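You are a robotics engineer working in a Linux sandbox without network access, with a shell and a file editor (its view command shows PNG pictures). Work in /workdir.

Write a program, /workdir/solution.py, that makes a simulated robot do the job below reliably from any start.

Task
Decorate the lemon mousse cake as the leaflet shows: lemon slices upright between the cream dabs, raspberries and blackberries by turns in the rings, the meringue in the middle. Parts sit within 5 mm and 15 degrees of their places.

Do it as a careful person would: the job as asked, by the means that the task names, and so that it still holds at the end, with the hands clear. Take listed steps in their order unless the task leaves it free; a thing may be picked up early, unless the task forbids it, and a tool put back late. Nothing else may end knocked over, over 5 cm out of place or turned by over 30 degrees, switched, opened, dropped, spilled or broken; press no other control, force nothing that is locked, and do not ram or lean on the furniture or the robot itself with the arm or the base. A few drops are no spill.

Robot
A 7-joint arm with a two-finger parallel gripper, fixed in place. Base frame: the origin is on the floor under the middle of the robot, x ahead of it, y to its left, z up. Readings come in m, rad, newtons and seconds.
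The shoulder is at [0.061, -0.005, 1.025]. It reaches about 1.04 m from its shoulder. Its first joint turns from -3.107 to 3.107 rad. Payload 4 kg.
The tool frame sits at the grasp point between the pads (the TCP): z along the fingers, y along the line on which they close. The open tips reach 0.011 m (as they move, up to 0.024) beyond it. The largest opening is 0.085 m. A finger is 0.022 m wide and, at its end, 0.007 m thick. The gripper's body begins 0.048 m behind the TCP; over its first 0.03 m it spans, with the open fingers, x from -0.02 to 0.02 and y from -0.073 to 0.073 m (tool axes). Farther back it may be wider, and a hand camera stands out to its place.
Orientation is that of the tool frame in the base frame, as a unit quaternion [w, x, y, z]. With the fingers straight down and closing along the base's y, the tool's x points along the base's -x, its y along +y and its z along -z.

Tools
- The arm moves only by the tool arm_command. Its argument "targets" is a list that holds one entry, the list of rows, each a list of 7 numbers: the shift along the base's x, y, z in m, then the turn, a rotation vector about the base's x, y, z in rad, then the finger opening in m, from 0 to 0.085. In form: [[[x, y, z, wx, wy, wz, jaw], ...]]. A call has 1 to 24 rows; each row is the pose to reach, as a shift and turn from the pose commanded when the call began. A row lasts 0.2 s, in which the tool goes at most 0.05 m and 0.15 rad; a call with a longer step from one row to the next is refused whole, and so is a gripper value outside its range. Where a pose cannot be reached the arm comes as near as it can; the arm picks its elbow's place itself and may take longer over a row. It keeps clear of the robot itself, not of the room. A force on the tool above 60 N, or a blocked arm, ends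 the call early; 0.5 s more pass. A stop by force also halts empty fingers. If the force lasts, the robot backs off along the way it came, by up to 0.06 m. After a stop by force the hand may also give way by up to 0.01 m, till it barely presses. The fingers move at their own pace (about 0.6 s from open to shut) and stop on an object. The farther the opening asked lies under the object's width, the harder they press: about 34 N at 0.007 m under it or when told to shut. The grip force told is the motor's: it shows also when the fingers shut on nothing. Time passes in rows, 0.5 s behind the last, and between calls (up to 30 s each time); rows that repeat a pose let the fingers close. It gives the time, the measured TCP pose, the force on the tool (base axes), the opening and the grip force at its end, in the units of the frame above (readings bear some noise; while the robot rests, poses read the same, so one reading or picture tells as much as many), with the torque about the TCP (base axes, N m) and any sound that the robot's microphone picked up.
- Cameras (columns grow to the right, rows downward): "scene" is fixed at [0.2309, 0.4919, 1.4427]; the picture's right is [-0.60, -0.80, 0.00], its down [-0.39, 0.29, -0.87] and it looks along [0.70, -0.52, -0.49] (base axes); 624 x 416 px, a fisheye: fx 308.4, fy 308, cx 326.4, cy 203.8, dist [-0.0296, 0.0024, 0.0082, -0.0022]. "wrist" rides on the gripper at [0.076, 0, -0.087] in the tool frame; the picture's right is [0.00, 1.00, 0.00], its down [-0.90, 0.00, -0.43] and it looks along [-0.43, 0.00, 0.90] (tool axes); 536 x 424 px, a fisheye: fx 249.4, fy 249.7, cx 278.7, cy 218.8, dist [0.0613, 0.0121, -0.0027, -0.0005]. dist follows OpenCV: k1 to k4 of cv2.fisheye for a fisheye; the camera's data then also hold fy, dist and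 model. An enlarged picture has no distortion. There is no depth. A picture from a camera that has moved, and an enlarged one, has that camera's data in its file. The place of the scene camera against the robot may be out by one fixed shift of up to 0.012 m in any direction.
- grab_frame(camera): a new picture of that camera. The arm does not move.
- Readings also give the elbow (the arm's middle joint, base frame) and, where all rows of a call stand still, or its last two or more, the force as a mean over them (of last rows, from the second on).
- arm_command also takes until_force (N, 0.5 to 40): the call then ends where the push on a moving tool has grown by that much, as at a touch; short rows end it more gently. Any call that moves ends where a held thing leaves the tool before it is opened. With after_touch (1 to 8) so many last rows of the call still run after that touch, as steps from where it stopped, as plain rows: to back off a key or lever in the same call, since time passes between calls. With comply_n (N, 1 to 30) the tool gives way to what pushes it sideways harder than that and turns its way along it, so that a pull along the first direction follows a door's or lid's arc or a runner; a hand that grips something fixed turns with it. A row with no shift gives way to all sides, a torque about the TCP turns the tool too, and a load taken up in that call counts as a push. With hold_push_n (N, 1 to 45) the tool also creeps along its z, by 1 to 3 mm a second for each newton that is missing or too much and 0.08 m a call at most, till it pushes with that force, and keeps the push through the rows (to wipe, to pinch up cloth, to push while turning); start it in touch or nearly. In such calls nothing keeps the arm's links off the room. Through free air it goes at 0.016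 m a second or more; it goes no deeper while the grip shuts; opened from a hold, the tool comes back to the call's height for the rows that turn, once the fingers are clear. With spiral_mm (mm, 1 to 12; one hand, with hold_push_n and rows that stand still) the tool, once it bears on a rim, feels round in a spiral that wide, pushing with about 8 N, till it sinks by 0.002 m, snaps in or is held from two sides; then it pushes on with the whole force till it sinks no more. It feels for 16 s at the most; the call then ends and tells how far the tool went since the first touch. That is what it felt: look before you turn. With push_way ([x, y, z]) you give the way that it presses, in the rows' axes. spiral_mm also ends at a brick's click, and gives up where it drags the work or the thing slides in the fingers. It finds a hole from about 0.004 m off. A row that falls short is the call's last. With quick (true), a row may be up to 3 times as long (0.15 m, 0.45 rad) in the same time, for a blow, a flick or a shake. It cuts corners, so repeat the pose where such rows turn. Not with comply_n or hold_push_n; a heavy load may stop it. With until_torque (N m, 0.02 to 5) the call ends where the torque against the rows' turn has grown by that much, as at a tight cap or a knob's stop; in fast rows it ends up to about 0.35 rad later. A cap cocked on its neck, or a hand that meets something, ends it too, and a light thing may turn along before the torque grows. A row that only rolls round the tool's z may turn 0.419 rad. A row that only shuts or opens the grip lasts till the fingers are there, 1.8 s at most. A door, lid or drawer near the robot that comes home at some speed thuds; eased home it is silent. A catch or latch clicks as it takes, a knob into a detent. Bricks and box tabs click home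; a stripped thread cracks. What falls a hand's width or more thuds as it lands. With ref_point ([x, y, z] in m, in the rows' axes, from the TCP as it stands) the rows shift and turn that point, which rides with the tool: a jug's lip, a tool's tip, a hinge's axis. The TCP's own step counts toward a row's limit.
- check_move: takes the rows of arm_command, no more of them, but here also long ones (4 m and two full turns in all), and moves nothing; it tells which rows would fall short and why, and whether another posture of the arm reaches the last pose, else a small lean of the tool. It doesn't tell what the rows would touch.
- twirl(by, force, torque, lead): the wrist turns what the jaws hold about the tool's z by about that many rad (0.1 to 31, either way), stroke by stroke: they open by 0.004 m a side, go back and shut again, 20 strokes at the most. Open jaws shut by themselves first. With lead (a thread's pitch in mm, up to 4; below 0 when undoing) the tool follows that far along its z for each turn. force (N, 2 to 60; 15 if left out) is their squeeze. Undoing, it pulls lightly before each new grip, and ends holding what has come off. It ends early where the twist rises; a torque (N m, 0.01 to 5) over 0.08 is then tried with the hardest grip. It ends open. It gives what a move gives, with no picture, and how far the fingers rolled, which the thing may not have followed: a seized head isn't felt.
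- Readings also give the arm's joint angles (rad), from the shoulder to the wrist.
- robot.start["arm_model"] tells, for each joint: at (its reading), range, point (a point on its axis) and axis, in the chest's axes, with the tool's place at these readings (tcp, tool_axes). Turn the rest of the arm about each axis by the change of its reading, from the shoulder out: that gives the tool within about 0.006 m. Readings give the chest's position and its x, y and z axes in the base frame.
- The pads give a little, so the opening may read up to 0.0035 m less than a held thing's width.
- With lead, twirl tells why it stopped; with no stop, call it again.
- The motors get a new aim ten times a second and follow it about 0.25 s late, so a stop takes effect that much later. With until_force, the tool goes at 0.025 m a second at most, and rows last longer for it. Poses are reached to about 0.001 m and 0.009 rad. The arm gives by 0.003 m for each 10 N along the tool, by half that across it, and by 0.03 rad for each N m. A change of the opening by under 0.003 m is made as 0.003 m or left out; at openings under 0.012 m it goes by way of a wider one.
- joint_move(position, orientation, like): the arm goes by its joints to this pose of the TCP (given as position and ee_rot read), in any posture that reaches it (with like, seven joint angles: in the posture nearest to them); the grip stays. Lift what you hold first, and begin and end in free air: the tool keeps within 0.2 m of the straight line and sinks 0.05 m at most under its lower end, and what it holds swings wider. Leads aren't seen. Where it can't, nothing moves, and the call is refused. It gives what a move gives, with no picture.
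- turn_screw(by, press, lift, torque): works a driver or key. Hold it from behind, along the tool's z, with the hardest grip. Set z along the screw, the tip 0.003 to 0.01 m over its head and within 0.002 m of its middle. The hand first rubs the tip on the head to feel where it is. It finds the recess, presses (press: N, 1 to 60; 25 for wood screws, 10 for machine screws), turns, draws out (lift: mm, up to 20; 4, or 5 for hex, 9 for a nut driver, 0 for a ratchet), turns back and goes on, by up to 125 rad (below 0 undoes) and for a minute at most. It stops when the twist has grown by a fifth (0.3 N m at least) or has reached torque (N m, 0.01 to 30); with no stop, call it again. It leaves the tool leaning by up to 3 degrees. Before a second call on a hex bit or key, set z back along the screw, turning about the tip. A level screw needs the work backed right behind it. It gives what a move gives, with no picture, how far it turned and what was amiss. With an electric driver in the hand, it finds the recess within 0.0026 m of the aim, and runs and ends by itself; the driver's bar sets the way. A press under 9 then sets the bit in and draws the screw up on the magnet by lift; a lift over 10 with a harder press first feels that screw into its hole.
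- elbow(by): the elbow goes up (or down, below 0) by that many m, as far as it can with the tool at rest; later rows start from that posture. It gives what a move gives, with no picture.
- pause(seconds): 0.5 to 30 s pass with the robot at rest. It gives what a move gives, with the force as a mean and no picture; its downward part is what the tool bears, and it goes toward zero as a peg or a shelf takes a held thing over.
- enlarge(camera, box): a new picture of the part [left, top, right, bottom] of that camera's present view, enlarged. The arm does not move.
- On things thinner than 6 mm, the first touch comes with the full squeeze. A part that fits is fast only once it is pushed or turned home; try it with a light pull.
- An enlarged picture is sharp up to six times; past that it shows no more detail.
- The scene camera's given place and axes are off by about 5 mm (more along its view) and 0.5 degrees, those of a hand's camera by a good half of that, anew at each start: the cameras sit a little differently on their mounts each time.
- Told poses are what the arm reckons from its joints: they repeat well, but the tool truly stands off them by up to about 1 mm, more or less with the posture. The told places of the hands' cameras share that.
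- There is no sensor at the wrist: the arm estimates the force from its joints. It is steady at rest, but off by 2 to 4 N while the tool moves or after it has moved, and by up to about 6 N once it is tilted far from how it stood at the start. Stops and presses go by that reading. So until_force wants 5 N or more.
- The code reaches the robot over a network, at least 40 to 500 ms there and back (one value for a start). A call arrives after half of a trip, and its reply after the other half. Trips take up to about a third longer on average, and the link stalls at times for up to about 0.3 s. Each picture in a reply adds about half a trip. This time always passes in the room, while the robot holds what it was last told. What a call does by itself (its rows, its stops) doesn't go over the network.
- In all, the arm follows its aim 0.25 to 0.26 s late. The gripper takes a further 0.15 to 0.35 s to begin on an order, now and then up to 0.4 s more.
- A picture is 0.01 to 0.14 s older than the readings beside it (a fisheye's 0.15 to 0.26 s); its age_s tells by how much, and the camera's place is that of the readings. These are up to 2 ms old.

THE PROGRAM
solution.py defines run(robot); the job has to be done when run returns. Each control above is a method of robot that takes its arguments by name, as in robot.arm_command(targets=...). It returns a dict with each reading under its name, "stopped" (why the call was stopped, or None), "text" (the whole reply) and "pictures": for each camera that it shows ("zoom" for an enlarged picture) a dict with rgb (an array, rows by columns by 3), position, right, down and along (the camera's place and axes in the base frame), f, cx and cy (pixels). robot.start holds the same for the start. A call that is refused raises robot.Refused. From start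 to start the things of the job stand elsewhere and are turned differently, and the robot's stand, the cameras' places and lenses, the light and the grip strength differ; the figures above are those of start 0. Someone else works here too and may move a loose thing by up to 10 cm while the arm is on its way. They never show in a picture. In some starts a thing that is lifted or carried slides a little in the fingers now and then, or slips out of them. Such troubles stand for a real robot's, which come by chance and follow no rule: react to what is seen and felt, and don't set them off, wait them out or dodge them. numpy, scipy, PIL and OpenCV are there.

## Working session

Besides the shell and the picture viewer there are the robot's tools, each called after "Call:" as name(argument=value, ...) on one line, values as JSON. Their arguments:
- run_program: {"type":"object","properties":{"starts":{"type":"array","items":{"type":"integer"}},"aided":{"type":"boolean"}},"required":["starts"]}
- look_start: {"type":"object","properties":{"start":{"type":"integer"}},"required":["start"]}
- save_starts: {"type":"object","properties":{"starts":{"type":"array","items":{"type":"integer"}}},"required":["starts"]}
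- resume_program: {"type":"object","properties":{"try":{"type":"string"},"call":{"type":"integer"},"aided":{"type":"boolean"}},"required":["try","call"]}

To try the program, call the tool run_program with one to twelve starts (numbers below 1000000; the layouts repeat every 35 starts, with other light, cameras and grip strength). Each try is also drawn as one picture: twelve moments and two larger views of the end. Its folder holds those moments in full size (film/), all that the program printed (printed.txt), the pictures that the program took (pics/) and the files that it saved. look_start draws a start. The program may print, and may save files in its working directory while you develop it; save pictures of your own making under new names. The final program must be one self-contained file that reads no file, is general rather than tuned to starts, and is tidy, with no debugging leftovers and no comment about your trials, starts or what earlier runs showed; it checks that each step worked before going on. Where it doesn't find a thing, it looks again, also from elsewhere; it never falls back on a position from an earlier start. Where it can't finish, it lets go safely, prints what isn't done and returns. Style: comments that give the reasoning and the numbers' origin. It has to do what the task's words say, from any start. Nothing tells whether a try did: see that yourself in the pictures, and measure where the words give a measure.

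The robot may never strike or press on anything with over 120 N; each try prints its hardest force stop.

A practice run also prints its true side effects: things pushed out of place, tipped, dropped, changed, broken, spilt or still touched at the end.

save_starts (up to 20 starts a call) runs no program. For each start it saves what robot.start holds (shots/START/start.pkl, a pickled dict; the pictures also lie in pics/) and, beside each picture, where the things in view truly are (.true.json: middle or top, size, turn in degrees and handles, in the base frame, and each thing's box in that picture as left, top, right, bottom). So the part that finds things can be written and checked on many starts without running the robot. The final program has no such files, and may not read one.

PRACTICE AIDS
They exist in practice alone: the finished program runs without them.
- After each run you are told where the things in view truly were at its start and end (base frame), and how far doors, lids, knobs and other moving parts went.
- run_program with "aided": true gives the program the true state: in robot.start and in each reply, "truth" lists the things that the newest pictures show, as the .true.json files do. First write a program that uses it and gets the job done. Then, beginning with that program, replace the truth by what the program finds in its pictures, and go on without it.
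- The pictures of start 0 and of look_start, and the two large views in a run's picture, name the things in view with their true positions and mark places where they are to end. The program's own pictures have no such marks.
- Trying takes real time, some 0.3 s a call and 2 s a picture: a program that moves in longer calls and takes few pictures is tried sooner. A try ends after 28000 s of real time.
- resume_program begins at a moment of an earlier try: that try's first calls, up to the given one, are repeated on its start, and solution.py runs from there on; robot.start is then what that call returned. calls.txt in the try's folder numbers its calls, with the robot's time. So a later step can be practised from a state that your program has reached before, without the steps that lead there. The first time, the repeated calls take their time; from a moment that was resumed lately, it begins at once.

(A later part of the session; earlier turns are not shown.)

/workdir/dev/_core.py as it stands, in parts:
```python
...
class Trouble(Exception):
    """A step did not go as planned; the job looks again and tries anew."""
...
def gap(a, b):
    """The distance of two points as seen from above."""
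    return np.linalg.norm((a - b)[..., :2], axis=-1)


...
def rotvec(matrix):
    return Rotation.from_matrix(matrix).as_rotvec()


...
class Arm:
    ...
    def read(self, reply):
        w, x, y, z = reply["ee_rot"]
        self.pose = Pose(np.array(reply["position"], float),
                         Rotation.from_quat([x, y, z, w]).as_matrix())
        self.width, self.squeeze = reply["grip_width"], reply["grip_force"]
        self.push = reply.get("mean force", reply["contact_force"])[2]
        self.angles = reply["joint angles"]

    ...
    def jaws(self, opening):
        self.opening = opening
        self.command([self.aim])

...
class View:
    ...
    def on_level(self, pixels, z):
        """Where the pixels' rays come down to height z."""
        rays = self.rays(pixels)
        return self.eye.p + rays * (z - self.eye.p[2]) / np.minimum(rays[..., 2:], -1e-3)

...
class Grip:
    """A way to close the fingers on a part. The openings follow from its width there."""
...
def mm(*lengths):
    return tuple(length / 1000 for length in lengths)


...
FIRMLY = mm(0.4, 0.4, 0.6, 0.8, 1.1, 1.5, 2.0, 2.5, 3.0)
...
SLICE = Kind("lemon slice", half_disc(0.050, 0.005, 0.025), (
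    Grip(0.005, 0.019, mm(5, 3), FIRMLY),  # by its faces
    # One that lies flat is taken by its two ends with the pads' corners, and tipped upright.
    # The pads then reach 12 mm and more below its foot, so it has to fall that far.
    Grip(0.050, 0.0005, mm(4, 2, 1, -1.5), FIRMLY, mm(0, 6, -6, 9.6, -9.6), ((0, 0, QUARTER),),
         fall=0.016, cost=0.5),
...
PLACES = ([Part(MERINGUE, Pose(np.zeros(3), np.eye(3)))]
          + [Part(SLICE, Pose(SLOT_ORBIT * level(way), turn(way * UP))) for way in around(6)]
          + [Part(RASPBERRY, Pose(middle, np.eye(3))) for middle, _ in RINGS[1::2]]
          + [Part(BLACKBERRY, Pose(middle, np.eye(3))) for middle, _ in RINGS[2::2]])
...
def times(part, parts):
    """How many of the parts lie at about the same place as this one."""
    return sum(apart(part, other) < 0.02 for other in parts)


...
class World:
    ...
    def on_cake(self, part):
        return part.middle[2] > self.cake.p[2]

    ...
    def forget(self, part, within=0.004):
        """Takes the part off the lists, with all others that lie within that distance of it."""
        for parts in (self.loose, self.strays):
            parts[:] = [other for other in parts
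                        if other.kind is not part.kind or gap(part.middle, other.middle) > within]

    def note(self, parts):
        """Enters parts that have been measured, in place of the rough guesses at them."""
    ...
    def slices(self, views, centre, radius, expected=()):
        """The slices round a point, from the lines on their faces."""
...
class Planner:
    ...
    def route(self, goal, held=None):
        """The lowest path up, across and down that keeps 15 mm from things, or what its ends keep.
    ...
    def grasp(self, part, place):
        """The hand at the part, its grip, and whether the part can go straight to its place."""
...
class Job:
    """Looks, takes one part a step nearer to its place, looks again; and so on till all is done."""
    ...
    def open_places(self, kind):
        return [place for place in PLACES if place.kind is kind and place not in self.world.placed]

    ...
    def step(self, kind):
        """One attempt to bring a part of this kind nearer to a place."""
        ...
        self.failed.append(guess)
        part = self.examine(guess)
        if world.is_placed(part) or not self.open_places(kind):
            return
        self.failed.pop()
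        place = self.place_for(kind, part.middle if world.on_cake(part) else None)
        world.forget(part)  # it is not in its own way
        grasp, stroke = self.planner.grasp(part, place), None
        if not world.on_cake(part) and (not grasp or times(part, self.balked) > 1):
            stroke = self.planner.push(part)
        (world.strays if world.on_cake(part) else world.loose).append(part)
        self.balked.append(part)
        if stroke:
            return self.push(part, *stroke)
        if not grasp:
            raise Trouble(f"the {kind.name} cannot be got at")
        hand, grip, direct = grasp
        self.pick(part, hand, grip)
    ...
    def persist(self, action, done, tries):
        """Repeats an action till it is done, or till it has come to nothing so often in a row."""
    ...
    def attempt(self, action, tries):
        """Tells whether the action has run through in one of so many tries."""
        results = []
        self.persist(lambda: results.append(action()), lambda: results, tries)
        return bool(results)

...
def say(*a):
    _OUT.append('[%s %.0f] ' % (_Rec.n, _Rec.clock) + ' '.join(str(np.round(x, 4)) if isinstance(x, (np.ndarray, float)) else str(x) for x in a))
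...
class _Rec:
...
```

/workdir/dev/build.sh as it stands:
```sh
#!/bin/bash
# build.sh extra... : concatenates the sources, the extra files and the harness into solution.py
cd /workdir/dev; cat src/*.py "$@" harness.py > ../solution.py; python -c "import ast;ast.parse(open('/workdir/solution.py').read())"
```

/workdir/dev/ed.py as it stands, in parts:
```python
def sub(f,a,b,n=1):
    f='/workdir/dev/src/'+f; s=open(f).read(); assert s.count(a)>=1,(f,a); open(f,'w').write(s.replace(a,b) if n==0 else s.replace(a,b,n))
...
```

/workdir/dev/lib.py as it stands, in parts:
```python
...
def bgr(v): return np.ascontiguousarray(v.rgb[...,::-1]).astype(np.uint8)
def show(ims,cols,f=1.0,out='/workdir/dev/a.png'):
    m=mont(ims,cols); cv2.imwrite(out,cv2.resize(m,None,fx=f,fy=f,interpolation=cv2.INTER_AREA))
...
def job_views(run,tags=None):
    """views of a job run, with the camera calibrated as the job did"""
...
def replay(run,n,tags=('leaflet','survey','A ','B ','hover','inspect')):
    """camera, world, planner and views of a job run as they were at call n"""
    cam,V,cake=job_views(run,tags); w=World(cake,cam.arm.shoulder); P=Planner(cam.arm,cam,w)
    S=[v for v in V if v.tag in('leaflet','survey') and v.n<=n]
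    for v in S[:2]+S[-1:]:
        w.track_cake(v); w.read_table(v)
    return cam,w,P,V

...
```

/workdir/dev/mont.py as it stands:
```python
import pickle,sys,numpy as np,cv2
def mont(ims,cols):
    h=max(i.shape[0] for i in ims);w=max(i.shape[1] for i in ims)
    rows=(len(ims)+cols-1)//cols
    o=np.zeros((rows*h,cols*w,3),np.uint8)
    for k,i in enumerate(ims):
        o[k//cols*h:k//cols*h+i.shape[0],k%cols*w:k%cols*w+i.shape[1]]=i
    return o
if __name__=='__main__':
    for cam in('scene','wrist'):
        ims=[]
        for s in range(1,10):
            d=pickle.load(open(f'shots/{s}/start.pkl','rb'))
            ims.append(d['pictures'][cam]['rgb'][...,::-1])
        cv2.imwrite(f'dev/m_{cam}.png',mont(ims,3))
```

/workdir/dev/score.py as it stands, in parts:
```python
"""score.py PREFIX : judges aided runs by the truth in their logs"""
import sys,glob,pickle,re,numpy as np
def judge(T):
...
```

```bash
cd /workdir/dev && cat > x_drop4.py <<'E'
# test of the recovery: the fingers open for a moment early on the way, so that the part falls
_KINDS=(SLICE,); _DROPS=7; _ROWS=(2,7)
_rng=None; _left=[_DROPS]; _fresh=[False]; _homes=[]
_travel=Job.travel
def travel(self,goal,opening=None):
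    global _rng
    arm=self.arm; w=self.world
    if _rng is None: _rng=np.random.default_rng(int(self.camera.lens.rgb.sum())%100000)
    if self.held and _left[0] and _fresh[0]:
        _fresh[0]=False; _left[0]-=1
        path=self.planner.route(goal,self.held)[:22]; k=min(_rng.integers(*_ROWS),len(path)-3); o=arm.opening
        rows=[[*(q.p-arm.aim.p),*rotvec(q.R@arm.aim.R.T),min(o+0.012*(i>=k-1),.085)] for i,q in enumerate(path[:k+3])]
        arm.read(arm.robot.arm_command(targets=[np.array(rows).tolist()])); arm.aim=arm.pose
        arm.jaws(o); say('DROP',k); raise Trouble('dropped')
    _travel(self,goal,opening)
Job.travel=travel
def _true(kind): return [t for t in _Rec.truth if kind.name in t['name'] and 'rack' not in t['name']]
def _at_home(t): return any(np.linalg.norm(t['centre']-h)<.005 for h in _homes)
_state={}
_survey=Job.survey
def survey(self,aside=0.0):
    _survey(self,aside)
    for kind in _KINDS:
        T=_true(kind)
        if not aside and not _state.get(kind): _homes.extend(np.array(t['centre']) for t in T)
        if not aside: _state[kind]=[np.array(t['centre']) for t in T if _at_home(t)],
Job.survey=survey
def _astray(job,kind):
    return len(job.open_places(kind))-len(_state[kind][0])>0
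_lik=Job.likeliest
def likeliest(self,kind):
    if not _astray(self,kind): return _lik(self,kind)
    w=self.world; keep=w.loose; away=lambda p: not any(gap(p.middle,q)<.012 for q in _state[kind][0])
    w.loose=list(filter(away,keep)); self.leads=list(filter(away,self.leads))
    try: return _lik(self,kind)
    finally: w.loose=keep
Job.likeliest=likeliest
_pick=Job.pick
def pick(self,part,hand,grip):
    _pick(self,part,hand,grip); _fresh[0]=not _astray(self,part.kind)
Job.pick=pick
def run(robot):
    job=Job(robot); job.attempt(job.get_bearings,3); job.attempt(job.survey,2)
    for kind in _KINDS:
        _left[0]=_DROPS
        def done(): return not job.open_places(kind) or (not _left[0] and not job.missing and not job.held and not _astray(job,kind))
        for _ in range(3):
            job.persist(lambda: job.step(kind),done,8)
            if job.planner.troubles>=7: say('NOT RECOVERED'); break
    job.attempt(job.survey,2)
E
cat > drops.py <<'E'
"""one line per drop"""
import sys,glob,re,pickle,numpy as np
short={'cannot be got':'X','not where it seemed':'?','no longer in':'lost','found nothing':'none','has been moved':'mv','left the tool':'SLIP','not seen to sit':'sit?','dropped':''}
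for r in sorted(sum([glob.glob(f'/workdir/runs/{p}*') for p in sys.argv[1:]],[])):
    s='== '+r[14:]; last=''; new=False
    for l in open(r+'/out.txt'):
        k=l.strip().split('] ',1)[-1]; n=l[1:].split()[0]
        if k.startswith('DROP'): s+=f'\n [{n}]'; new=True
        elif k.startswith('LOST'):
            for m in re.finditer(r'\(\[([^\]]*)\], (\d+)\)',k):
                if int(m.group(2))>5: s+=' <%s t%s>'%(m.group(1).replace('0.','.').replace(',',''),m.group(2))
        elif k.startswith('grasp'): a=k.split(); s+=' g%s%s'%(a[3],'!' if a[1]=='True' else '')
        elif k.startswith('push '): s+=' PUSH'
        elif k.startswith('put '): s+=' put'
        elif k.startswith('TROUBLE'):
            t=next((v for a,v in short.items() if a in k),k[8:50]); s+=' '+t+('@'+n if t not in('','?') else '')
        elif k.startswith(('NOT','Trace','DOUBT','UNT')): s+=' '+k[:22]
    print(s)
E
./build.sh x_drop4.py
```

```text
(no output)
```

Call:
run_program(starts=[32,33,34,36], aided=true)

```text
start 32: the program ran to its end; ended at 715 s after 438 calls; force stops 0; side effects: none; picture: runs/027_start32/film.png
truly, at the start (base frame, m): lemon mousse cake middle [0.574, 0.401, 0.784], turned -36.0 degrees; lemon slice middle [0.463, 0.556, 0.76], turned -117.0 degrees; lemon slice middle [0.435, 0.57, 0.76], turned -117.0 degrees; lemon slice middle [0.407, 0.584, 0.76], turned -117.0 degrees; lemon slice middle [0.38, 0.598, 0.76], turned -117.0 degrees; lemon slice middle [0.352, 0.613, 0.76], turned -117.0 degrees; lemon slice middle [0.325, 0.627, 0.76], turned -117.0 degrees; raspberry middle [0.88, 0.141, 0.749], turned -87.0 degrees; blackberry middle [0.649, 0.238, 0.753], turned 17.0 degrees; raspberry middle [0.663, 0.182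, 0.751], turned -162.0 degrees; blackberry middle [0.745, 0.187, 0.761], turned -131.0 degrees; raspberry middle [0.769, 0.238, 0.759], turned 102.0 degrees; blackberry middle [0.762, 0.131, 0.761], turned 32.0 degrees; toasted meringue middle [0.806, 0.18, 0.764], turned 140.0 degrees; fruit slice rack middle [0.394, 0.591, 0.748], turned -27.0 degrees
truly, at the end (base frame, m): lemon mousse cake middle [0.574, 0.401, 0.784], turned -36.0 degrees; lemon slice middle [0.462, 0.556, 0.76], turned -117.0 degrees; lemon slice middle [0.434, 0.57, 0.76], turned -117.0 degrees; lemon slice middle [0.628, 0.362, 0.83], turned -36.0 degrees; lemon slice middle [0.635, 0.429, 0.83], turned -156.0 degrees; lemon slice middle [0.351, 0.612, 0.76], turned -117.0 degrees; lemon slice middle [0.58, 0.469, 0.83], turned -96.0 degrees; raspberry middle [0.88, 0.141, 0.749], turned -87.0 degrees; blackberry middle [0.649, 0.238, 0.753], turned 17.0 degrees; raspberry middle [0.663, 0.182, 0.751], turned -162.0 degrees; blackberry middle [0.745, 0.187, 0.761], turned -131.0 degrees; raspberry middle [0.769, 0.238, 0.759], turned 102.0 degrees; blackberry middle [0.762, 0.131, 0.761], turned 32.0 degrees; toasted meringue middle [0.806, 0.18, 0.764], turned 140.0 degrees

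start 33: the program ran to its end; ended at 572 s after 296 calls; force stops 0; side effects: none; picture: runs/027_start33/film.png
truly, at the start (base frame, m): lemon mousse cake middle [0.468, 0.452, 0.784], turned -31.0 degrees; lemon slice middle [0.357, 0.587, 0.76], turned -135.0 degrees; lemon slice middle [0.336, 0.609, 0.76], turned -135.0 degrees; lemon slice middle [0.314, 0.631, 0.76], turned -135.0 degrees; lemon slice middle [0.292, 0.653, 0.76], turned -135.0 degrees; lemon slice middle [0.27, 0.675, 0.76], turned -135.0 degrees; lemon slice middle [0.248, 0.697, 0.76], turned -135.0 degrees; raspberry middle [0.63, 0.298, 0.758], turned 132.0 degrees; blackberry middle [0.671, 0.415, 0.753], turned -43.0 degrees; raspberry middle [0.596, 0.327, 0.751], turned 47.0 degrees; blackberry middle [0.568, 0.264, 0.753], turned 75.0 degrees; raspberry middle [0.654, 0.252, 0.758], turned -178.0 degrees; blackberry middle [0.71, 0.138, 0.753], turned -59.0 degrees; toasted meringue middle [0.745, 0.25, 0.764], turned 132.0 degrees; china berry board middle [0.697, 0.267, 0.744], turned -48.0 degrees
truly, at the end (base frame, m): lemon mousse cake middle [0.536, 0.483, 0.784], turned -32.0 degrees; lemon slice middle [0.538, 0.549, 0.831], turned -91.0 degrees; lemon slice middle [0.595, 0.515, 0.83], turned -152.0 degrees; lemon slice middle [0.314, 0.631, 0.76], turned -136.0 degrees; lemon slice middle [0.29, 0.655, 0.76], turned -135.0 degrees; lemon slice middle [0.27, 0.675, 0.76], turned -135.0 degrees; lemon slice middle [0.311, 0.656, 0.756], turned -137.0 degrees; raspberry middle [0.63, 0.298, 0.758], turned 132.0 degrees; blackberry middle [0.671, 0.415, 0.753], turned -43.0 degrees; raspberry middle [0.596, 0.327, 0.751], turned 47.0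 degrees; blackberry middle [0.568, 0.264, 0.753], turned 75.0 degrees; raspberry middle [0.654, 0.252, 0.758], turned -178.0 degrees; blackberry middle [0.71, 0.138, 0.753], turned -59.0 degrees; toasted meringue middle [0.745, 0.25, 0.764], turned 132.0 degrees

start 34: the program ran to its end; ended at 627 s after 341 calls; force stops 0; side effects: none; picture: runs/027_start34/film.png
truly, at the start (base frame, m): lemon mousse cake middle [0.534, 0.339, 0.784], turned -39.0 degrees; lemon slice middle [0.339, 0.424, 0.76], turned -135.0 degrees; lemon slice middle [0.317, 0.446, 0.76], turned -135.0 degrees; lemon slice middle [0.296, 0.468, 0.76], turned -135.0 degrees; lemon slice middle [0.274, 0.49, 0.76], turned -135.0 degrees; lemon slice middle [0.252, 0.512, 0.76], turned -135.0 degrees; lemon slice middle [0.23, 0.534, 0.76], turned -135.0 degrees; raspberry middle [0.608, 0.083, 0.751], turned 92.0 degrees; blackberry middle [0.803, 0.096, 0.753], turned -10.0 degrees; raspberry middle [0.703, 0.223, 0.749], turned -26.0 degrees; blackberry middle [0.701, 0.159, 0.76], turned 162.0 degrees; raspberry middle [0.692, 0.0, 0.751], turned -61.0 degrees; blackberry middle [0.655, 0.039, 0.753], turned 127.0 degrees; toasted meringue middle [0.733, 0.104, 0.764], turned 135.0 degrees; china berry board middle [0.684, 0.119, 0.744], turned -45.0 degrees
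truly, at the end (base frame, m): lemon mousse cake middle [0.534, 0.339, 0.784], turned -39.0 degrees; lemon slice middle [0.596, 0.362, 0.831], turned -159.0 degrees; lemon slice middle [0.319, 0.445, 0.76], turned -136.0 degrees; lemon slice middle [0.295, 0.469, 0.76], turned -135.0 degrees; lemon slice middle [0.333, 0.48, 0.755], turned -136.0 degrees; lemon slice middle [0.252, 0.513, 0.76], turned -135.0 degrees; lemon slice middle [0.23, 0.535, 0.76], turned -136.0 degrees; raspberry middle [0.608, 0.083, 0.751], turned 92.0 degrees; blackberry middle [0.803, 0.096, 0.753], turned -10.0 degrees; raspberry middle [0.703, 0.223, 0.749], turned -26.0 degrees; blackberry middle [0.701, 0.159, 0.76], turned 162.0 degrees; raspberry middle [0.692, 0.0, 0.751], turned -61.0 degrees; blackberry middle [0.655, 0.039, 0.753], turned 127.0 degrees; toasted meringue middle [0.733, 0.104, 0.764], turned 135.0 degrees

start 36: the program ran to its end; ended at 1648 s after 1029 calls; force stops 0; side effects: none; picture: runs/027_start36/film.png
truly, at the start (base frame, m): lemon mousse cake middle [0.585, 0.345, 0.784], turned -34.0 degrees; lemon slice middle [0.428, 0.446, 0.76], turned -135.0 degrees; lemon slice middle [0.406, 0.468, 0.76], turned -135.0 degrees; lemon slice middle [0.384, 0.49, 0.76], turned -135.0 degrees; lemon slice middle [0.362, 0.512, 0.76], turned -135.0 degrees; lemon slice middle [0.34, 0.534, 0.76], turned -135.0 degrees; lemon slice middle [0.319, 0.555, 0.76], turned -135.0 degrees; raspberry middle [0.733, 0.139, 0.758], turned 171.0 degrees; blackberry middle [0.663, 0.104, 0.753], turned 140.0 degrees; raspberry middle [0.844, 0.053, 0.751], turned 134.0 degrees; blackberry middle [0.635, 0.139, 0.753], turned -128.0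 degrees; raspberry middle [0.881, 0.096, 0.751], turned -156.0 degrees; blackberry middle [0.73, 0.213, 0.76], turned -160.0 degrees; toasted meringue middle [0.811, 0.093, 0.764], turned -116.0 degrees; fruit slice rack middle [0.373, 0.501, 0.748], turned -45.0 degrees
truly, at the end (base frame, m): lemon mousse cake middle [0.585, 0.345, 0.784], turned -34.0 degrees; lemon slice middle [0.645, 0.376, 0.83], turned -154.0 degrees; lemon slice middle [0.405, 0.467, 0.76], turned -135.0 degrees; lemon slice middle [0.581, 0.279, 0.83], turned -94.0 degrees; lemon slice middle [0.529, 0.382, 0.83], turned -34.0 degrees; lemon slice middle [0.641, 0.308, 0.83], turned -33.0 degrees; lemon slice middle [0.589, 0.412, 0.83], turned 86.0 degrees; raspberry middle [0.733, 0.139, 0.758], turned 171.0 degrees; blackberry middle [0.663, 0.104, 0.753], turned 140.0 degrees; raspberry middle [0.844, 0.053, 0.751], turned 134.0 degrees; blackberry middle [0.635, 0.139, 0.753], turned -128.0 degrees; raspberry middle [0.881, 0.096, 0.751], turned -156.0 degrees; blackberry middle [0.73, 0.213, 0.76], turned -160.0 degrees; toasted meringue middle [0.811, 0.093, 0.764], turned -116.0 degrees; fruit slice rack middle [0.373, 0.5, 0.748], turned -45.0 degrees
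```

```bash
cd /workdir/dev && python drops.py 027
```

```text
== 027_start32 g0! put
 [29]  g0! put
 [59]  <.368 .605 .756 t116> g1 mv@82 g1 g1 g0! put g0! put
 [201]  g0! a move ended early: stopped in row 3: the @224 PUSH g0! put g0! put
 [285]  g0! put
 [315]  <.406 .583 .764 t9> g0! put
 [346]  g0! put
 [377]  g1! put
== 027_start33 g0! put
 [29]  <.4 .566 .742 t90> g0! put g1 g1 g0! put g0! put
 [235]  <.29 .655 .76 t19> <.311 .656 .756 t57> X@255 X@262 X@269 X@275 X@282 ? ? NOT RECOVERED
== 027_start34 g0! put
 [29]  g0! put
 [89]  <.446 .398 .768 t11> ? g1 g0! put g0! put
 [253]  <.315 .449 .76 t19> X@273 X@279 g0! put
 [296]  <.319 .445 .76 t19> <.322 .467 .756 t56> PUSH a move ended early: stopped in row 4: the @320 X@327 X@333 X@339 NOT RECOVERED
== 027_start36 g0! put
 [29]  <.486 .468 .747 t96> g1 none@97 <.486 .468 .747 t95> g1 none@165 lost@177 <.486 .468 .747 t95> g1 PUSH g2 g1 g0! put g0! put
 [365]  <.457 .628 .742 t90> g2 lost@412 <.457 .627 .742 t90> g2 g1 g0! put g0! put
 [556]  <.515 .533 .742 t90> g1 none@625 <.514 .533 .742 t90> g2 g1 g0! put g0! put
 [756]  g0! put
 [786]  <.431 .541 .742 t90> g2 g1 g0! put g0! put
 [949]  g0! put
 [979]  g0! put
```

```bash
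cd /workdir/dev && grep -h "TROUBLE a move\|\] push" ../runs/027_start3[24]/out.txt | cut -c1-230; sed -n '/^\[26[0-9] /,/^\[273 /p;/^\[30[0-9] /,/^\[327 /p' ../runs/027_start34/out.txt | grep -v "face\|---" | cut -c1-140 | head -40; echo; sed -n '/^\[24[5-9] /,/^\[255 /p' ../runs/027_start33/out.txt | grep -v "face\|---" | cut -c1-140
```

```text
[120 201] pushes [ 1.5  1.2  0.6  0.4  0.3  0.7  0.7  0.3  0.8 -0. ] err [0.4 0.8 1.1] t89
[149 256] pushes [0.6 0.8 1.2 1.  0.6 1.2 1.6 0.8 0.6 0.1] err [1.4 1.2 1.3] t0
[179 306] pushes [ 0.1 -0.3 -0.3 -0.3 -0.2  0.2 -0.2 -0.1  0.1  0.5] err [0.6 0.2 1. ] t0
[224 372] TROUBLE a move ended early: stopped in row 3: the force on the tool changed by as much as was asked; the commanded pose now lies on the row's line, as far along as the tool got at [0.3508 0.6124 0.7976] hover lemon slice
[231 385] push 3.2016 [-116.9377  270.        0.    ] -0.006 0.018 83.5157
[263 446] pushes [2.1 2.2 1.7 0.8 0.5 0.7 0.8 1.  0.8 0.6] err [0.  0.6 0.9] t0
[430 703] pushes [ 1.1  0.6  0.7  0.7  0.6  0.6  0.6 -0.7 -0.1  0.6] err [1.3 1.  1.2] t1
[171 287] pushes [0.7 0.8 0.6 0.3 0.4 0.2 0.2 0.1 0.1 0.4] err [ 0.8 -0.4  0.4] t3
[231 378] pushes [-0.5 -0.5 -0.5 -0.5 -0.3 -0.2 -0.1 -0.2 -0.   0.1] err [ 0.2 -0.2  1.5] t1
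[317 548] push 4.5728 [44.222 90.     0.   ] 0.003 0.018 45.7972
[320 562] TROUBLE a move ended early: stopped in row 4: the force on the tool changed by as much as was asked; the commanded pose now lies on the row's line, as far along as the tool got at [0.3131 0.4653 0.7833] side lemon slice
[262 428] LOST [([0.596, 0.362, 0.831], 1), ([0.315, 0.449, 0.76], 19), ([0.295, 0.468, 0.76], 0), ([0.274, 0.49, 0.76], 0), ([0.252, 0.513,
[265 433] survey [0.5338 0.3397 0.8179] [1, 5, 3, 3] strays 0 placed 1 board True rack True leaflet True
[265 433] leads [(array([0.431, 0.387, 0.755]), 'err [116.  -61.6  -3.6] t19'), (array([0.335, 0.43 , 0.755]), 'err [ 20.5 -19.3  -3.6] t19'
[269 440] slice [0.5965 0.3613 0.8179] tilt 1 True err [ 0.5 -0.7 -0.6] t1
[269 440] choose 0.3015 [0.3119 0.4517 0.7552]
[305 520] LOST [([0.596, 0.362, 0.831], 1), ([0.319, 0.445, 0.76], 19), ([0.295, 0.468, 0.76], 0), ([0.322, 0.467, 0.756], 56), ([0.252, 0.5
[308 525] survey [0.5339 0.3396 0.8179] [1, 5, 3, 3] strays 0 placed 1 board True rack True leaflet True
[308 525] leads [(array([0.431, 0.387, 0.755]), 'err [112.  -57.6  -3.6] t19'), (array([0.335, 0.43 , 0.755]), 'err [ 16.5 -15.3  -3.6] t19'
[312 532] slice [0.5952 0.3631 0.8179] tilt 4 True err [-0.8  1.1 -0.6] t1
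[312 532] choose 0.6111 [0.3236 0.4662 0.7552]
[317 548] slice [0.3149 0.4749 0.7501] tilt 56 False err [-0.3  0.1  1.1] t56
[317 548] slice [0.3176 0.4478 0.7467] tilt 21 False err [ 1.6 -0.4 -1.6] t19
[317 548] slice [0.2956 0.4685 0.7479] tilt 0 True err [0.6 0.5 0.4] t0
[317 548] push 4.5728 [44.222 90.     0.   ] 0.003 0.018 45.7972
[320 562] TROUBLE a move ended early: stopped in row 4: the force on the tool changed by as much as was asked; the commanded pose now lies o
[323 569] survey [0.534  0.3392 0.8179] [1, 6, 3, 3] strays 0 placed 1 board True rack True leaflet True
[323 569] choose 0.3011 [0.3378 0.4836 0.7552]

[247 434] survey [0.5365 0.483  0.8183] [1, 3, 3, 3] strays 0 placed 2 board True rack True leaflet True
[247 434] leads [(array([0.492, 0.459, 0.83 ]), 'err [-45.8 -90.4   0.5] t0'), (array([0.353, 0.592, 0.756]), 'err [ 38.6 -38.8  -3.2] t0'),
[251 440] slice [0.5951 0.5149 0.8183] tilt 1 True err [ 0.1 -0.1  0.8] t0
[251 440] slice [0.5382 0.5485 0.8183] tilt 2 True err [ 0.2 -0.5 -0.2] t0
[251 440] choose 0.316 [0.3116 0.6474 0.7555]
```

```bash
cd /workdir/dev && cat > /tmp/t.py <<'E'
from lib import *
import _core
ims=[]
for run,n in [('027_start34',273),('027_start34',317),('027_start34',327),('027_start33',255),('027_start32',220),('027_start32',231)]:
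    cam,V,cake=job_views(run,['side'])
    S=[v for v in V if v.tag.startswith('side') and v.n<=n][-2:]
    ims+=[cv2.resize(bgr(v),(300,300)) for v in S]
show(ims,4)
E
./py /tmp/t.py; sed -n '/^\[269 /,/^\[279 /p' ../runs/027_start34/out.txt | cut -c1-140; sed -n '/^\[251 /,/^\[255 /p' ../runs/027_start33/out.txt | cut -c1-140; sed -n '/^\[21[0-9] /,/^\[231 /p' ../runs/027_start32/out.txt | grep -v face| cut -c1-140
```

```text
[269 440]    face [0.596  0.3622 0.8197] 1 [0.9128 0.8989] err [0.1 0.1 1.2] t1
[269 440] slice [0.5965 0.3613 0.8179] tilt 1 True err [ 0.5 -0.7 -0.6] t1
[269 440] choose 0.3015 [0.3119 0.4517 0.7552]
[273 451]    face [0.3177 0.4462 0.7474] 20 [0.     0.9771] err [-0.3  0.1 -0.8] t19
[273 451]    face [0.2956 0.4686 0.7479] 1 [0.8959 0.9294] err [0.5 0.4 0.4] t0
[273 451] slice [0.3177 0.4462 0.7474] tilt 20 False err [-0.3  0.1 -0.8] t19
[273 451] slice [0.2955 0.4684 0.7479] tilt 1 True err [0.5 0.4 0.4] t0
[273 451] TROUBLE the lemon slice cannot be got at at [0.3555 0.4261 0.9016] side lemon slice
[273 451] --- 2
[275 458] survey [0.534  0.3395 0.8179] [1, 5, 3, 3] strays 0 placed 1 board True rack True leaflet True
[275 458] choose 0.3074 [0.2926 0.474  0.7552]
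[279 467]    face [0.3178 0.4461 0.7473] 19 [0.     0.9742] err [-0.1 -0.  -0.9] t19
[251 440]    face [0.5949 0.5154 0.817 ] 1 [0.932 0.   ] err [-0.3  0.6 -0.5] t0
[251 440]    face [0.5383 0.5479 0.8195] 2 [0.8372 0.8301] err [ 0.  -0.7  1. ] t0
[251 440] slice [0.5951 0.5149 0.8183] tilt 1 True err [ 0.1 -0.1  0.8] t0
[251 440] slice [0.5382 0.5485 0.8183] tilt 2 True err [ 0.2 -0.5 -0.2] t0
[251 440] choose 0.316 [0.3116 0.6474 0.7555]
[255 448]    face [0.292  0.6522 0.7471] 19 [0.8973 0.    ] err [-0.9  0.  -1.1] t19
[210 349] LOST [([0.462, 0.556, 0.76], 0), ([0.434, 0.57, 0.76], 0), ([0.407, 0.584, 0.76], 0), ([0.635, 0.429, 0.831], 0), ([0.351, 0.613, 
[211 350] --- 1
[213 353] survey [0.5745 0.4031 0.8191] [1, 4, 3, 3] strays 0 placed 1 board True rack True leaflet True
[213 353] leads [(array([0.367, 0.606, 0.756]), 'err [16.3 -6.5 -2.4] t0'), (array([0.329, 0.627, 0.756]), 'err [-11.9  11.6  -2.4] t0')]
[217 359] slice [0.6358 0.4297 0.8191] tilt 1 True err [0.8 0.7 0.6] t0
[217 359] choose 1.5011 [0.3291 0.6266 0.7564]
[221 365] slice [0.3518 0.6138 0.7491] tilt 1 True err [0.8 0.8 1.6] t0
[221 365] grasp True grip 0 cost 0.0933 anew 0.0913 held [-1.986  -0.     38.3068] lean 6.0
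[223 369] hover 25 0.7276 err [0.8 0.8 1.6] t0
[223 369] refit err [0.8 0.8 1.6] t0
[224 372] TROUBLE a move ended early: stopped in row 3: the force on the tool changed by as much as was asked; the commanded pose now lies o
[225 374] --- 2
[227 377] survey [0.5744 0.4034 0.8191] [1, 4, 3, 3] strays 0 placed 1 board True rack True leaflet True
[227 377] choose 0.6038 [0.3409 0.6195 0.7564]
```

View /workdir/dev/a.png

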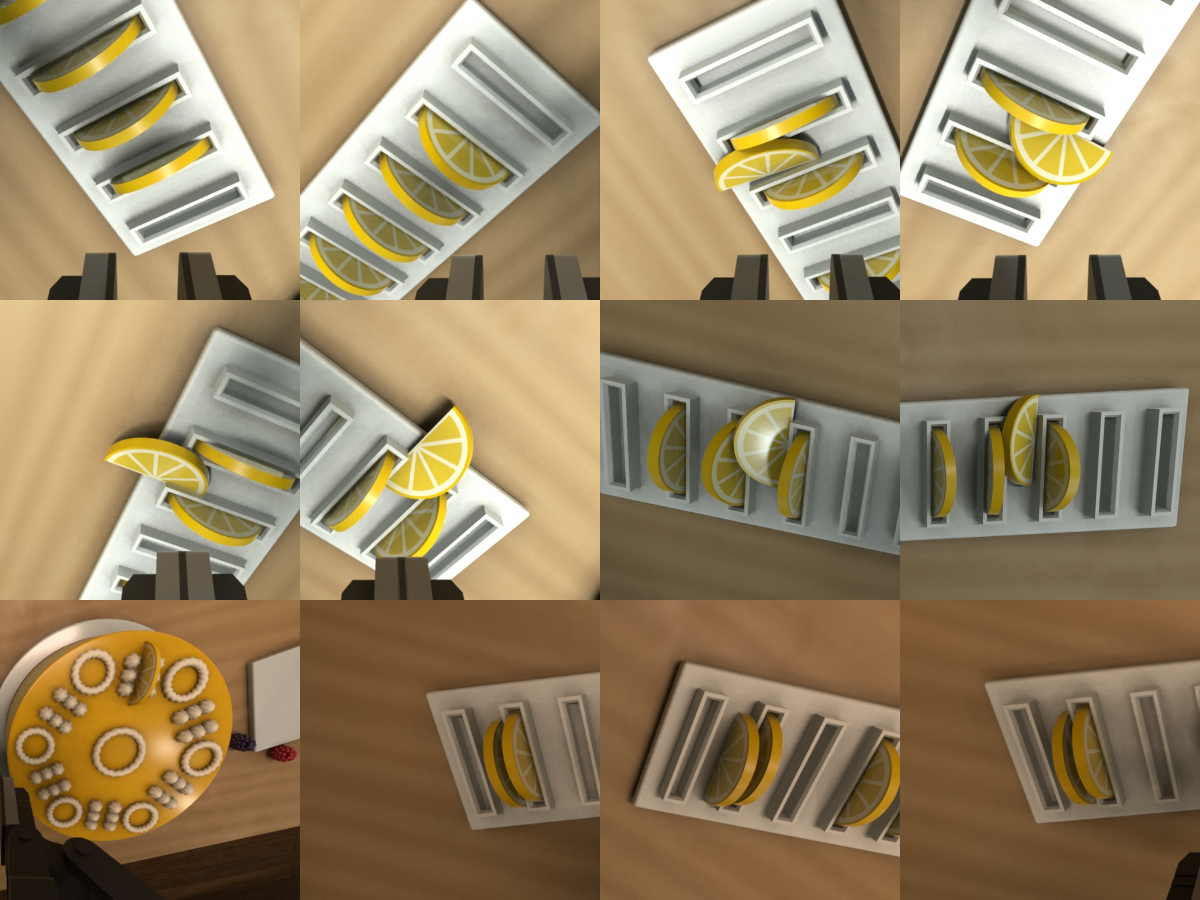

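```bash
cd /workdir/dev && cat > /tmp/e.py <<'E'
from ed import *
sub('60_parts.py','Grip(0.005, 0.019, mm(5, 3), FIRMLY),','Grip(0.005, 0.019, mm(5, 3, 1, -1.5), FIRMLY),')
sub('90_job.py','''        if not world.on_cake(part) and (not grasp or times(part, self.balked) > 1):
''','''        # Pushing is the last resort: with its neighbours gone, the part may yet be taken.
        if not world.on_cake(part) and times(part, self.balked) > bool(grasp):
''')
E
./py /tmp/e.py; cat > /tmp/t.py <<'E'
from lib import *
import _core
for run,n in [('027_start34',273),('027_start34',317),('027_start34',327),('027_start33',255),('027_start33',262),('027_start32',231)]:
    cam,w,P,V=replay(run,n,('leaflet','survey','side'))
    S=[v for v in V if v.tag.startswith('side') and v.n<=n][-2:]
    T=[t for t in S[-1].truth if t['name']=='lemon slice' and t['centre'][2]<.8]
    c=S[0].on_level(S[0].size/2,.76); F=w.slices(S,c,.045); w.note(F)
    print(run,n,[(t['centre'],t['tilt']) for t in T if gap(np.array(t['centre']),c)<.05])
    for part in [p for p in w.loose if p.kind is SLICE and gap(p.middle,c)<.05]:
        keep=w.loose[:]; w.forget(part); _core._OUT.clear(); g=P.grasp(part,PLACES[1]); w.loose=keep
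        print('   ',np.round(part.middle,3),round(np.degrees(part.tilt)),part in F,_core._OUT[-1][6:100] if g else 'X')
E
./py /tmp/t.py
```

```text
027_start34 273 [([0.315, 0.449, 0.76], 19), ([0.295, 0.468, 0.76], 0), ([0.274, 0.49, 0.76], 0)]
    [0.315 0.449 0.758] 20 True X
    [0.274 0.491 0.759] 0 True grasp True grip 0 cost 0.0317 anew 0.0123 held [ 0.      0.     38.4109] lean 0.0
    [0.296 0.468 0.759] 0 True grasp True grip 0 cost 0.8231 anew 0.0123 held [ 0.      0.     44.9109] lean 0.0
027_start34 317 [([0.319, 0.445, 0.76], 19), ([0.295, 0.468, 0.76], 0), ([0.322, 0.467, 0.756], 56)]
    [0.321 0.468 0.756] 56 True X
    [0.32  0.445 0.757] 21 True grasp True grip 0 cost 0.8681 anew 0.0122 held [-0.      0.     42.4109] lean 20.8253
    [0.295 0.469 0.759] 0 True grasp True grip 0 cost 0.4924 anew 0.0122 held [ 0.      0.     42.4109] lean 0.0
027_start34 327 [([0.319, 0.445, 0.76], 19), ([0.333, 0.48, 0.755], 63)]
    [0.333 0.481 0.755] 63 True X
    [0.316 0.454 0.768] 92 True X
    [0.298 0.465 0.758] 103 True X
027_start33 255 [([0.314, 0.631, 0.76], 0), ([0.29, 0.655, 0.76], 19), ([0.27, 0.675, 0.76], 0), ([0.311, 0.656, 0.756], 57)]
    [0.289 0.655 0.758] 19 True X
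    [0.312 0.655 0.755] 58 True X
    [0.27  0.675 0.76 ] 0 True grasp True grip 0 cost 1.1548 anew 0.1208 held [-6.9503  0.     44.4957] lean 12.0
    [0.313 0.631 0.76 ] 0 True grasp True grip 0 cost 0.6903 anew 0.1208 held [-3.9503  0.     41.9957] lean 12.0
027_start33 262 [([0.314, 0.631, 0.76], 0), ([0.29, 0.655, 0.76], 19), ([0.311, 0.656, 0.756], 57)]
    [0.312 0.655 0.756] 57 True X
    [0.29  0.655 0.758] 18 True X
    [0.314 0.631 0.76 ] 0 True grasp False grip 0 cost 0.8622 anew 0.1207 held [ 0.      0.     42.4109] lean 0.0
027_start32 231 [([0.351, 0.613, 0.76], 0), ([0.341, 0.615, 0.76], 0)]
    [0.341 0.616 0.76 ] 0 True X
    [0.352 0.614 0.76 ] 0 True X
```

```bash
cd /workdir/dev && cat > x_drop5.py <<'E'
# test of the recovery: in the real job, the fingers now and then open early on the way
_CHANCE={SLICE:0.4}; _ROWS=(2,8); _left=[3]; _rng=None
_travel=Job.travel
def travel(self,goal,opening=None):
    global _rng
    arm=self.arm
    if _rng is None: _rng=np.random.default_rng(int(self.camera.lens.rgb.sum())%100000)
    if self.held and _left[0] and _rng.random()<_CHANCE.get(self.held.kind,0):
        _left[0]-=1
        path=self.planner.route(goal,self.held)[:22]; k=min(_rng.integers(*_ROWS),len(path)-3); o=arm.opening
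        rows=[[*(q.p-arm.aim.p),*rotvec(q.R@arm.aim.R.T),min(o+0.012*(i>=k-1),.085)] for i,q in enumerate(path[:k+3])]
        arm.read(arm.robot.arm_command(targets=[np.array(rows).tolist()])); arm.aim=arm.pose
        arm.jaws(o); say('DROP',k); raise Trouble('dropped')
    _travel(self,goal,opening)
Job.travel=travel
E
./build.sh x_drop5.py; sed -i 's/^    for l in open(r+.\/out.txt.):$/    for l in open(r+"\/out.txt") if os.environ.get("V") else ():/; s/^import sys,glob,pickle/import os,sys,glob,pickle/' score.py; sed -i "s/    print(s)$/    print(s.replace(' g0! put',' .'))/" drops.py
```

```text
(no output)
```

Call:
run_program(starts=[55,37,38,39,40,42], aided=true)

```text
start 55: the program ran to its end; ended at 1256 s after 787 calls; force stops 0; side effects: none; picture: runs/028_start55/film.png
truly, at the start (base frame, m): lemon mousse cake middle [0.541, 0.342, 0.784], turned -47.0 degrees; lemon slice middle [0.393, 0.41, 0.76], turned -135.0 degrees; lemon slice middle [0.371, 0.432, 0.76], turned -135.0 degrees; lemon slice middle [0.349, 0.454, 0.76], turned -135.0 degrees; lemon slice middle [0.327, 0.476, 0.76], turned -135.0 degrees; lemon slice middle [0.305, 0.498, 0.76], turned -135.0 degrees; lemon slice middle [0.283, 0.52, 0.76], turned -135.0 degrees; raspberry middle [0.75, 0.165, 0.751], turned 143.0 degrees; blackberry middle [0.735, -0.043, 0.753], turned 61.0 degrees; raspberry middle [0.614, 0.129, 0.751], turned -116.0 degrees; blackberry middle [0.807, 0.104, 0.753], turned 36.0 degrees; raspberry middle [0.66, 0.035, 0.751], turned -122.0 degrees; blackberry middle [0.684, 0.11, 0.76], turned 93.0 degrees; toasted meringue middle [0.769, 0.069, 0.764], turned 135.0 degrees; fruit slice rack middle [0.338, 0.465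, 0.748], turned -45.0 degrees
truly, at the end (base frame, m): lemon mousse cake middle [0.541, 0.342, 0.784], turned -47.0 degrees; lemon slice middle [0.606, 0.357, 0.83], turned -167.0 degrees; lemon slice middle [0.561, 0.405, 0.83], turned -107.0 degrees; lemon slice middle [0.587, 0.293, 0.83], turned 134.0 degrees; lemon slice middle [0.496, 0.391, 0.83], turned 133.0 degrees; lemon slice middle [0.476, 0.326, 0.83], turned -167.0 degrees; lemon slice middle [0.521, 0.277, 0.83], turned -107.0 degrees; raspberry middle [0.485, 0.289, 0.829], turned 126.0 degrees; blackberry middle [0.469, 0.365, 0.831], turned 106.0 degrees; raspberry middle [0.614, 0.319, 0.829], turned -13.0 degrees; blackberry middle [0.596, 0.394, 0.831], turned -12.0 degrees; raspberry middle [0.523, 0.415, 0.829], turned -138.0 degrees; blackberry middle [0.558, 0.268, 0.831], turned 91.0 degrees; toasted meringue middle [0.541, 0.341, 0.834], turned 178.0 degrees; fruit slice rack middle [0.338, 0.465, 0.748], turned -45.0 degrees

start 37: the program ran to its end; ended at 1098 s after 696 calls; force stops 0; side effects: none; picture: runs/028_start37/film.png
truly, at the start (base frame, m): lemon mousse cake middle [0.54, 0.275, 0.784], turned 32.0 degrees; lemon slice middle [0.403, 0.417, 0.76], turned -142.0 degrees; lemon slice middle [0.384, 0.442, 0.76], turned -142.0 degrees; lemon slice middle [0.365, 0.466, 0.76], turned -142.0 degrees; lemon slice middle [0.346, 0.491, 0.76], turned -142.0 degrees; lemon slice middle [0.327, 0.515, 0.76], turned -142.0 degrees; lemon slice middle [0.308, 0.54, 0.76], turned -142.0 degrees; raspberry middle [0.713, 0.11, 0.759], turned -176.0 degrees; blackberry middle [0.774, 0.143, 0.75], turned 138.0 degrees; raspberry middle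 [0.741, 0.171, 0.75], turned 135.0 degrees; blackberry middle [0.599, 0.095, 0.753], turned -43.0 degrees; raspberry middle [0.68, 0.145, 0.759], turned -149.0 degrees; blackberry middle [0.636, 0.062, 0.753], turned -166.0 degrees; toasted meringue middle [0.769, 0.069, 0.764], turned 135.0 degrees; fruit slice rack middle [0.355, 0.478, 0.748], turned -52.0 degrees
truly, at the end (base frame, m): lemon mousse cake middle [0.54, 0.275, 0.784], turned 32.0 degrees; lemon slice middle [0.597, 0.31, 0.83], turned -148.0 degrees; lemon slice middle [0.599, 0.243, 0.83], turned 152.0 degrees; lemon slice middle [0.537, 0.341, 0.83], turned -88.0 degrees; lemon slice middle [0.542, 0.207, 0.83], turned -88.0 degrees; lemon slice middle [0.48, 0.306, 0.83], turned 152.0 degrees; lemon slice middle [0.483, 0.24, 0.83], turned -148.0 degrees; raspberry middle [0.58, 0.21, 0.829], turned -159.0 degrees; blackberry middle [0.504, 0.207, 0.831], turned -69.0 degrees; raspberry middle [0.464, 0.272, 0.829], turned 130.0 degrees; blackberry middle [0.499, 0.339, 0.831], turned -26.0 degrees; raspberry middle [0.575, 0.342, 0.829], turned -134.0 degrees; blackberry middle [0.616, 0.278, 0.831], turned 180.0 degrees; toasted meringue middle [0.54, 0.275, 0.834], turned 167.0 degrees

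start 38: the program ran to its end; ended at 1494 s after 1006 calls; force stops 0; side effects: none; picture: runs/028_start38/film.png
truly, at the start (base frame, m): lemon mousse cake middle [0.591, 0.334, 0.784], turned -47.0 degrees; lemon slice middle [0.4, 0.426, 0.76], turned -162.0 degrees; lemon slice middle [0.39, 0.456, 0.76], turned -162.0 degrees; lemon slice middle [0.38, 0.485, 0.76], turned -162.0 degrees; lemon slice middle [0.37, 0.515, 0.76], turned -162.0 degrees; lemon slice middle [0.36, 0.544, 0.76], turned -162.0 degrees; raspberry middle [0.713, 0.122, 0.759], turned 39.0 degrees; blackberry middle [0.802, 0.205, 0.75], turned 139.0 degrees; raspberry middle [0.879, 0.095, 0.759], turned -25.0 degrees; blackberry middle [0.709, 0.226, 0.753], turned -156.0 degrees; raspberry middle [0.626, 0.139, 0.751], turned -109.0 degrees; blackberry middle [0.771, 0.0, 0.753], turned -108.0 degrees; toasted meringue middle [0.843, 0.11, 0.764], turned -35.0 degrees; china berry board middle [0.781, 0.121, 0.744], turned -41.0 degrees
truly, at the end (base frame, m): lemon mousse cake middle [0.591, 0.334, 0.784], turned -47.0 degrees; lemon slice middle [0.657, 0.35, 0.83], turned -167.0 degrees; lemon slice middle [0.526, 0.318, 0.83], turned -167.0 degrees; lemon slice middle [0.611, 0.398, 0.83], turned -107.0 degrees; lemon slice middle [0.572, 0.271, 0.83], turned -107.0 degrees; lemon slice middle [0.637, 0.285, 0.83], turned 133.0 degrees; lemon slice middle [0.545, 0.384, 0.83], turned 132.0 degrees; raspberry middle [0.573, 0.408, 0.829], turned 37.0 degrees; blackberry middle [0.646, 0.386, 0.831], turned 54.0 degrees; raspberry middle [0.536, 0.283, 0.829], turned -73.0 degrees; blackberry middle [0.518, 0.356, 0.831], turned -83.0 degrees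; raspberry middle [0.664, 0.311, 0.829], turned -50.0 degrees; blackberry middle [0.608, 0.26, 0.831], turned -95.0 degrees; toasted meringue middle [0.591, 0.334, 0.834], turned -53.0 degrees

start 39: the program ran to its end; ended at 1216 s after 700 calls; force stops 0; side effects: none; picture: runs/028_start39/film.png
truly, at the start (base frame, m): lemon mousse cake middle [0.496, 0.388, 0.784], turned -51.0 degrees; lemon slice middle [0.345, 0.502, 0.76], turned -122.0 degrees; lemon slice middle [0.318, 0.519, 0.76], turned -122.0 degrees; lemon slice middle [0.292, 0.535, 0.76], turned -122.0 degrees; lemon slice middle [0.266, 0.552, 0.76], turned -122.0 degrees; lemon slice middle [0.24, 0.569, 0.76], turned -122.0 degrees; lemon slice middle [0.214, 0.585, 0.76], turned -122.0 degrees; raspberry middle [0.699, 0.066, 0.751], turned 9.0 degrees; blackberry middle [0.591, 0.247, 0.753], turned -160.0 degrees; raspberry middle [0.622, 0.195, 0.758], turned 140.0 degrees; blackberry middle [0.825, 0.154, 0.75], turned -107.0 degrees; raspberry middle [0.681, 0.127, 0.758], turned 10.0 degrees; blackberry middle [0.77, 0.137, 0.76], turned 127.0 degrees; toasted meringue middle [0.739, 0.187, 0.764], turned -62.0 degrees; china berry board middle [0.689, 0.189, 0.744], turned -44.0 degrees
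truly, at the end (base frame, m): lemon mousse cake middle [0.496, 0.388, 0.784], turned -51.0 degrees; lemon slice middle [0.43, 0.378, 0.83], turned -171.0 degrees; lemon slice middle [0.52, 0.451, 0.83], turned -111.0 degrees; lemon slice middle [0.538, 0.336, 0.83], turned 129.0 degrees; lemon slice middle [0.563, 0.398, 0.83], turned -171.0 degrees; lemon slice middle [0.453, 0.44, 0.83], turned -51.0 degrees; lemon slice middle [0.471, 0.326, 0.83], turned -111.0 degrees; raspberry middle [0.436, 0.34, 0.829], turned 48.0 degrees; blackberry middle [0.508, 0.314, 0.831], turned -107.0 degrees; raspberry middle [0.484, 0.463, 0.829], turned 132.0 degrees; blackberry middle [0.424, 0.416, 0.831], turned -113.0 degrees; raspberry middle [0.567, 0.36, 0.829], turned 64.0 degrees; blackberry middle [0.556, 0.436, 0.831], turned -120.0 degrees; toasted meringue middle [0.496, 0.389, 0.834], turned -38.0 degrees

start 40: the program ran to its end; ended at 1164 s after 614 calls; force stops 0; side effects: none; picture: runs/028_start40/film.png
truly, at the start (base frame, m): lemon mousse cake middle [0.543, 0.237, 0.784], turned -45.0 degrees; lemon slice middle [0.352, 0.367, 0.76], turned -148.0 degrees; lemon slice middle [0.336, 0.393, 0.76], turned -148.0 degrees; lemon slice middle [0.319, 0.419, 0.76], turned -148.0 degrees; lemon slice middle [0.303, 0.446, 0.76], turned -148.0 degrees; lemon slice middle [0.286, 0.472, 0.76], turned -148.0 degrees; lemon slice middle [0.27, 0.498, 0.76], turned -148.0 degrees; raspberry middle [0.675, 0.042, 0.759], turned -114.0 degrees; blackberry middle [0.649, -0.02, 0.75], turned 140.0 degrees; raspberry middle [0.797, 0.045, 0.751], turned -118.0 degrees; blackberry middle [0.75, -0.045, 0.75], turned -134.0 degrees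; raspberry middle [0.583, 0.047, 0.751], turned 91.0 degrees; blackberry middle [0.707, 0.083, 0.761], turned 104.0 degrees; toasted meringue middle [0.733, 0.033, 0.764], turned 135.0 degrees; china berry board middle [0.684, 0.048, 0.744], turned -45.0 degrees
truly, at the end (base frame, m): lemon mousse cake middle [0.543, 0.237, 0.784], turned -45.0 degrees; lemon slice middle [0.607, 0.254, 0.83], turned -165.0 degrees; lemon slice middle [0.56, 0.301, 0.83], turned -105.0 degrees; lemon slice middle [0.59, 0.189, 0.83], turned 135.0 degrees; lemon slice middle [0.496, 0.285, 0.83], turned 134.0 degrees; lemon slice middle [0.525, 0.172, 0.83], turned -105.0 degrees; lemon slice middle [0.478, 0.22, 0.83], turned -165.0 degrees; raspberry middle [0.523, 0.311, 0.829], turned -99.0 degrees; blackberry middle [0.561, 0.163, 0.831], turned -58.0 degrees; raspberry middle [0.489, 0.184, 0.829], turned 168.0 degrees; blackberry middle [0.47, 0.256, 0.831], turned -162.0 degrees; raspberry middle [0.617, 0.217, 0.829], turned 120.0 degrees; blackberry middle [0.597, 0.291, 0.831], turned 103.0 degrees; toasted meringue middle [0.543, 0.237, 0.834], turned 165.0 degrees

start 42: the program ran to its end; ended at 1183 s after 737 calls; force stops 0; side effects: none; picture: runs/028_start42/film.png
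truly, at the start (base frame, m): lemon mousse cake middle [0.514, 0.18, 0.784], turned -35.0 degrees; lemon slice middle [0.393, 0.34, 0.76], turned -135.0 degrees; lemon slice middle [0.371, 0.362, 0.76], turned -135.0 degrees; lemon slice middle [0.349, 0.384, 0.76], turned -135.0 degrees; lemon slice middle [0.327, 0.406, 0.76], turned -135.0 degrees; lemon slice middle [0.305, 0.427, 0.76], turned -135.0 degrees; lemon slice middle [0.283, 0.449, 0.76], turned -135.0 degrees; raspberry middle [0.69, -0.01, 0.759], turned -60.0 degrees; blackberry middle [0.653, 0.069, 0.761], turned 14.0 degrees; raspberry middle [0.693, -0.068, 0.751], turned -91.0 degrees; blackberry middle [0.666, 0.14, 0.75], turned -132.0 degrees; raspberry middle [0.835, -0.037, 0.75], turned 48.0 degrees; blackberry middle [0.734, 0.098, 0.753], turned -48.0 degrees; toasted meringue middle [0.769, -0.002, 0.764], turned 135.0 degrees; fruit slice rack middle [0.338, 0.395, 0.748], turned -45.0 degrees
truly, at the end (base frame, m): lemon mousse cake middle [0.514, 0.18, 0.784], turned -35.0 degrees; lemon slice middle [0.575, 0.207, 0.83], turned -155.0 degrees; lemon slice middle [0.454, 0.152, 0.83], turned 25.0 degrees; lemon slice middle [0.569, 0.141, 0.83], turned 144.0 degrees; lemon slice middle [0.52, 0.246, 0.83], turned -95.0 degrees; lemon slice middle [0.508, 0.113, 0.83], turned -95.0 degrees; lemon slice middle [0.46, 0.219, 0.83], turned 144.0 degrees; raspberry middle [0.558, 0.242, 0.829], turned -34.0 degrees; blackberry middle [0.59, 0.172, 0.831], turned 37.0 degrees; raspberry middle [0.546, 0.111, 0.829], turned -112.0 degrees; blackberry middle [0.482, 0.249, 0.831], turned 161.0 degrees; raspberry middle [0.439, 0.187, 0.829], turned -173.0 degrees; blackberry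 middle [0.469, 0.118, 0.831], turned -129.0 degrees; toasted meringue middle [0.515, 0.18, 0.834], turned 159.0 degrees
```

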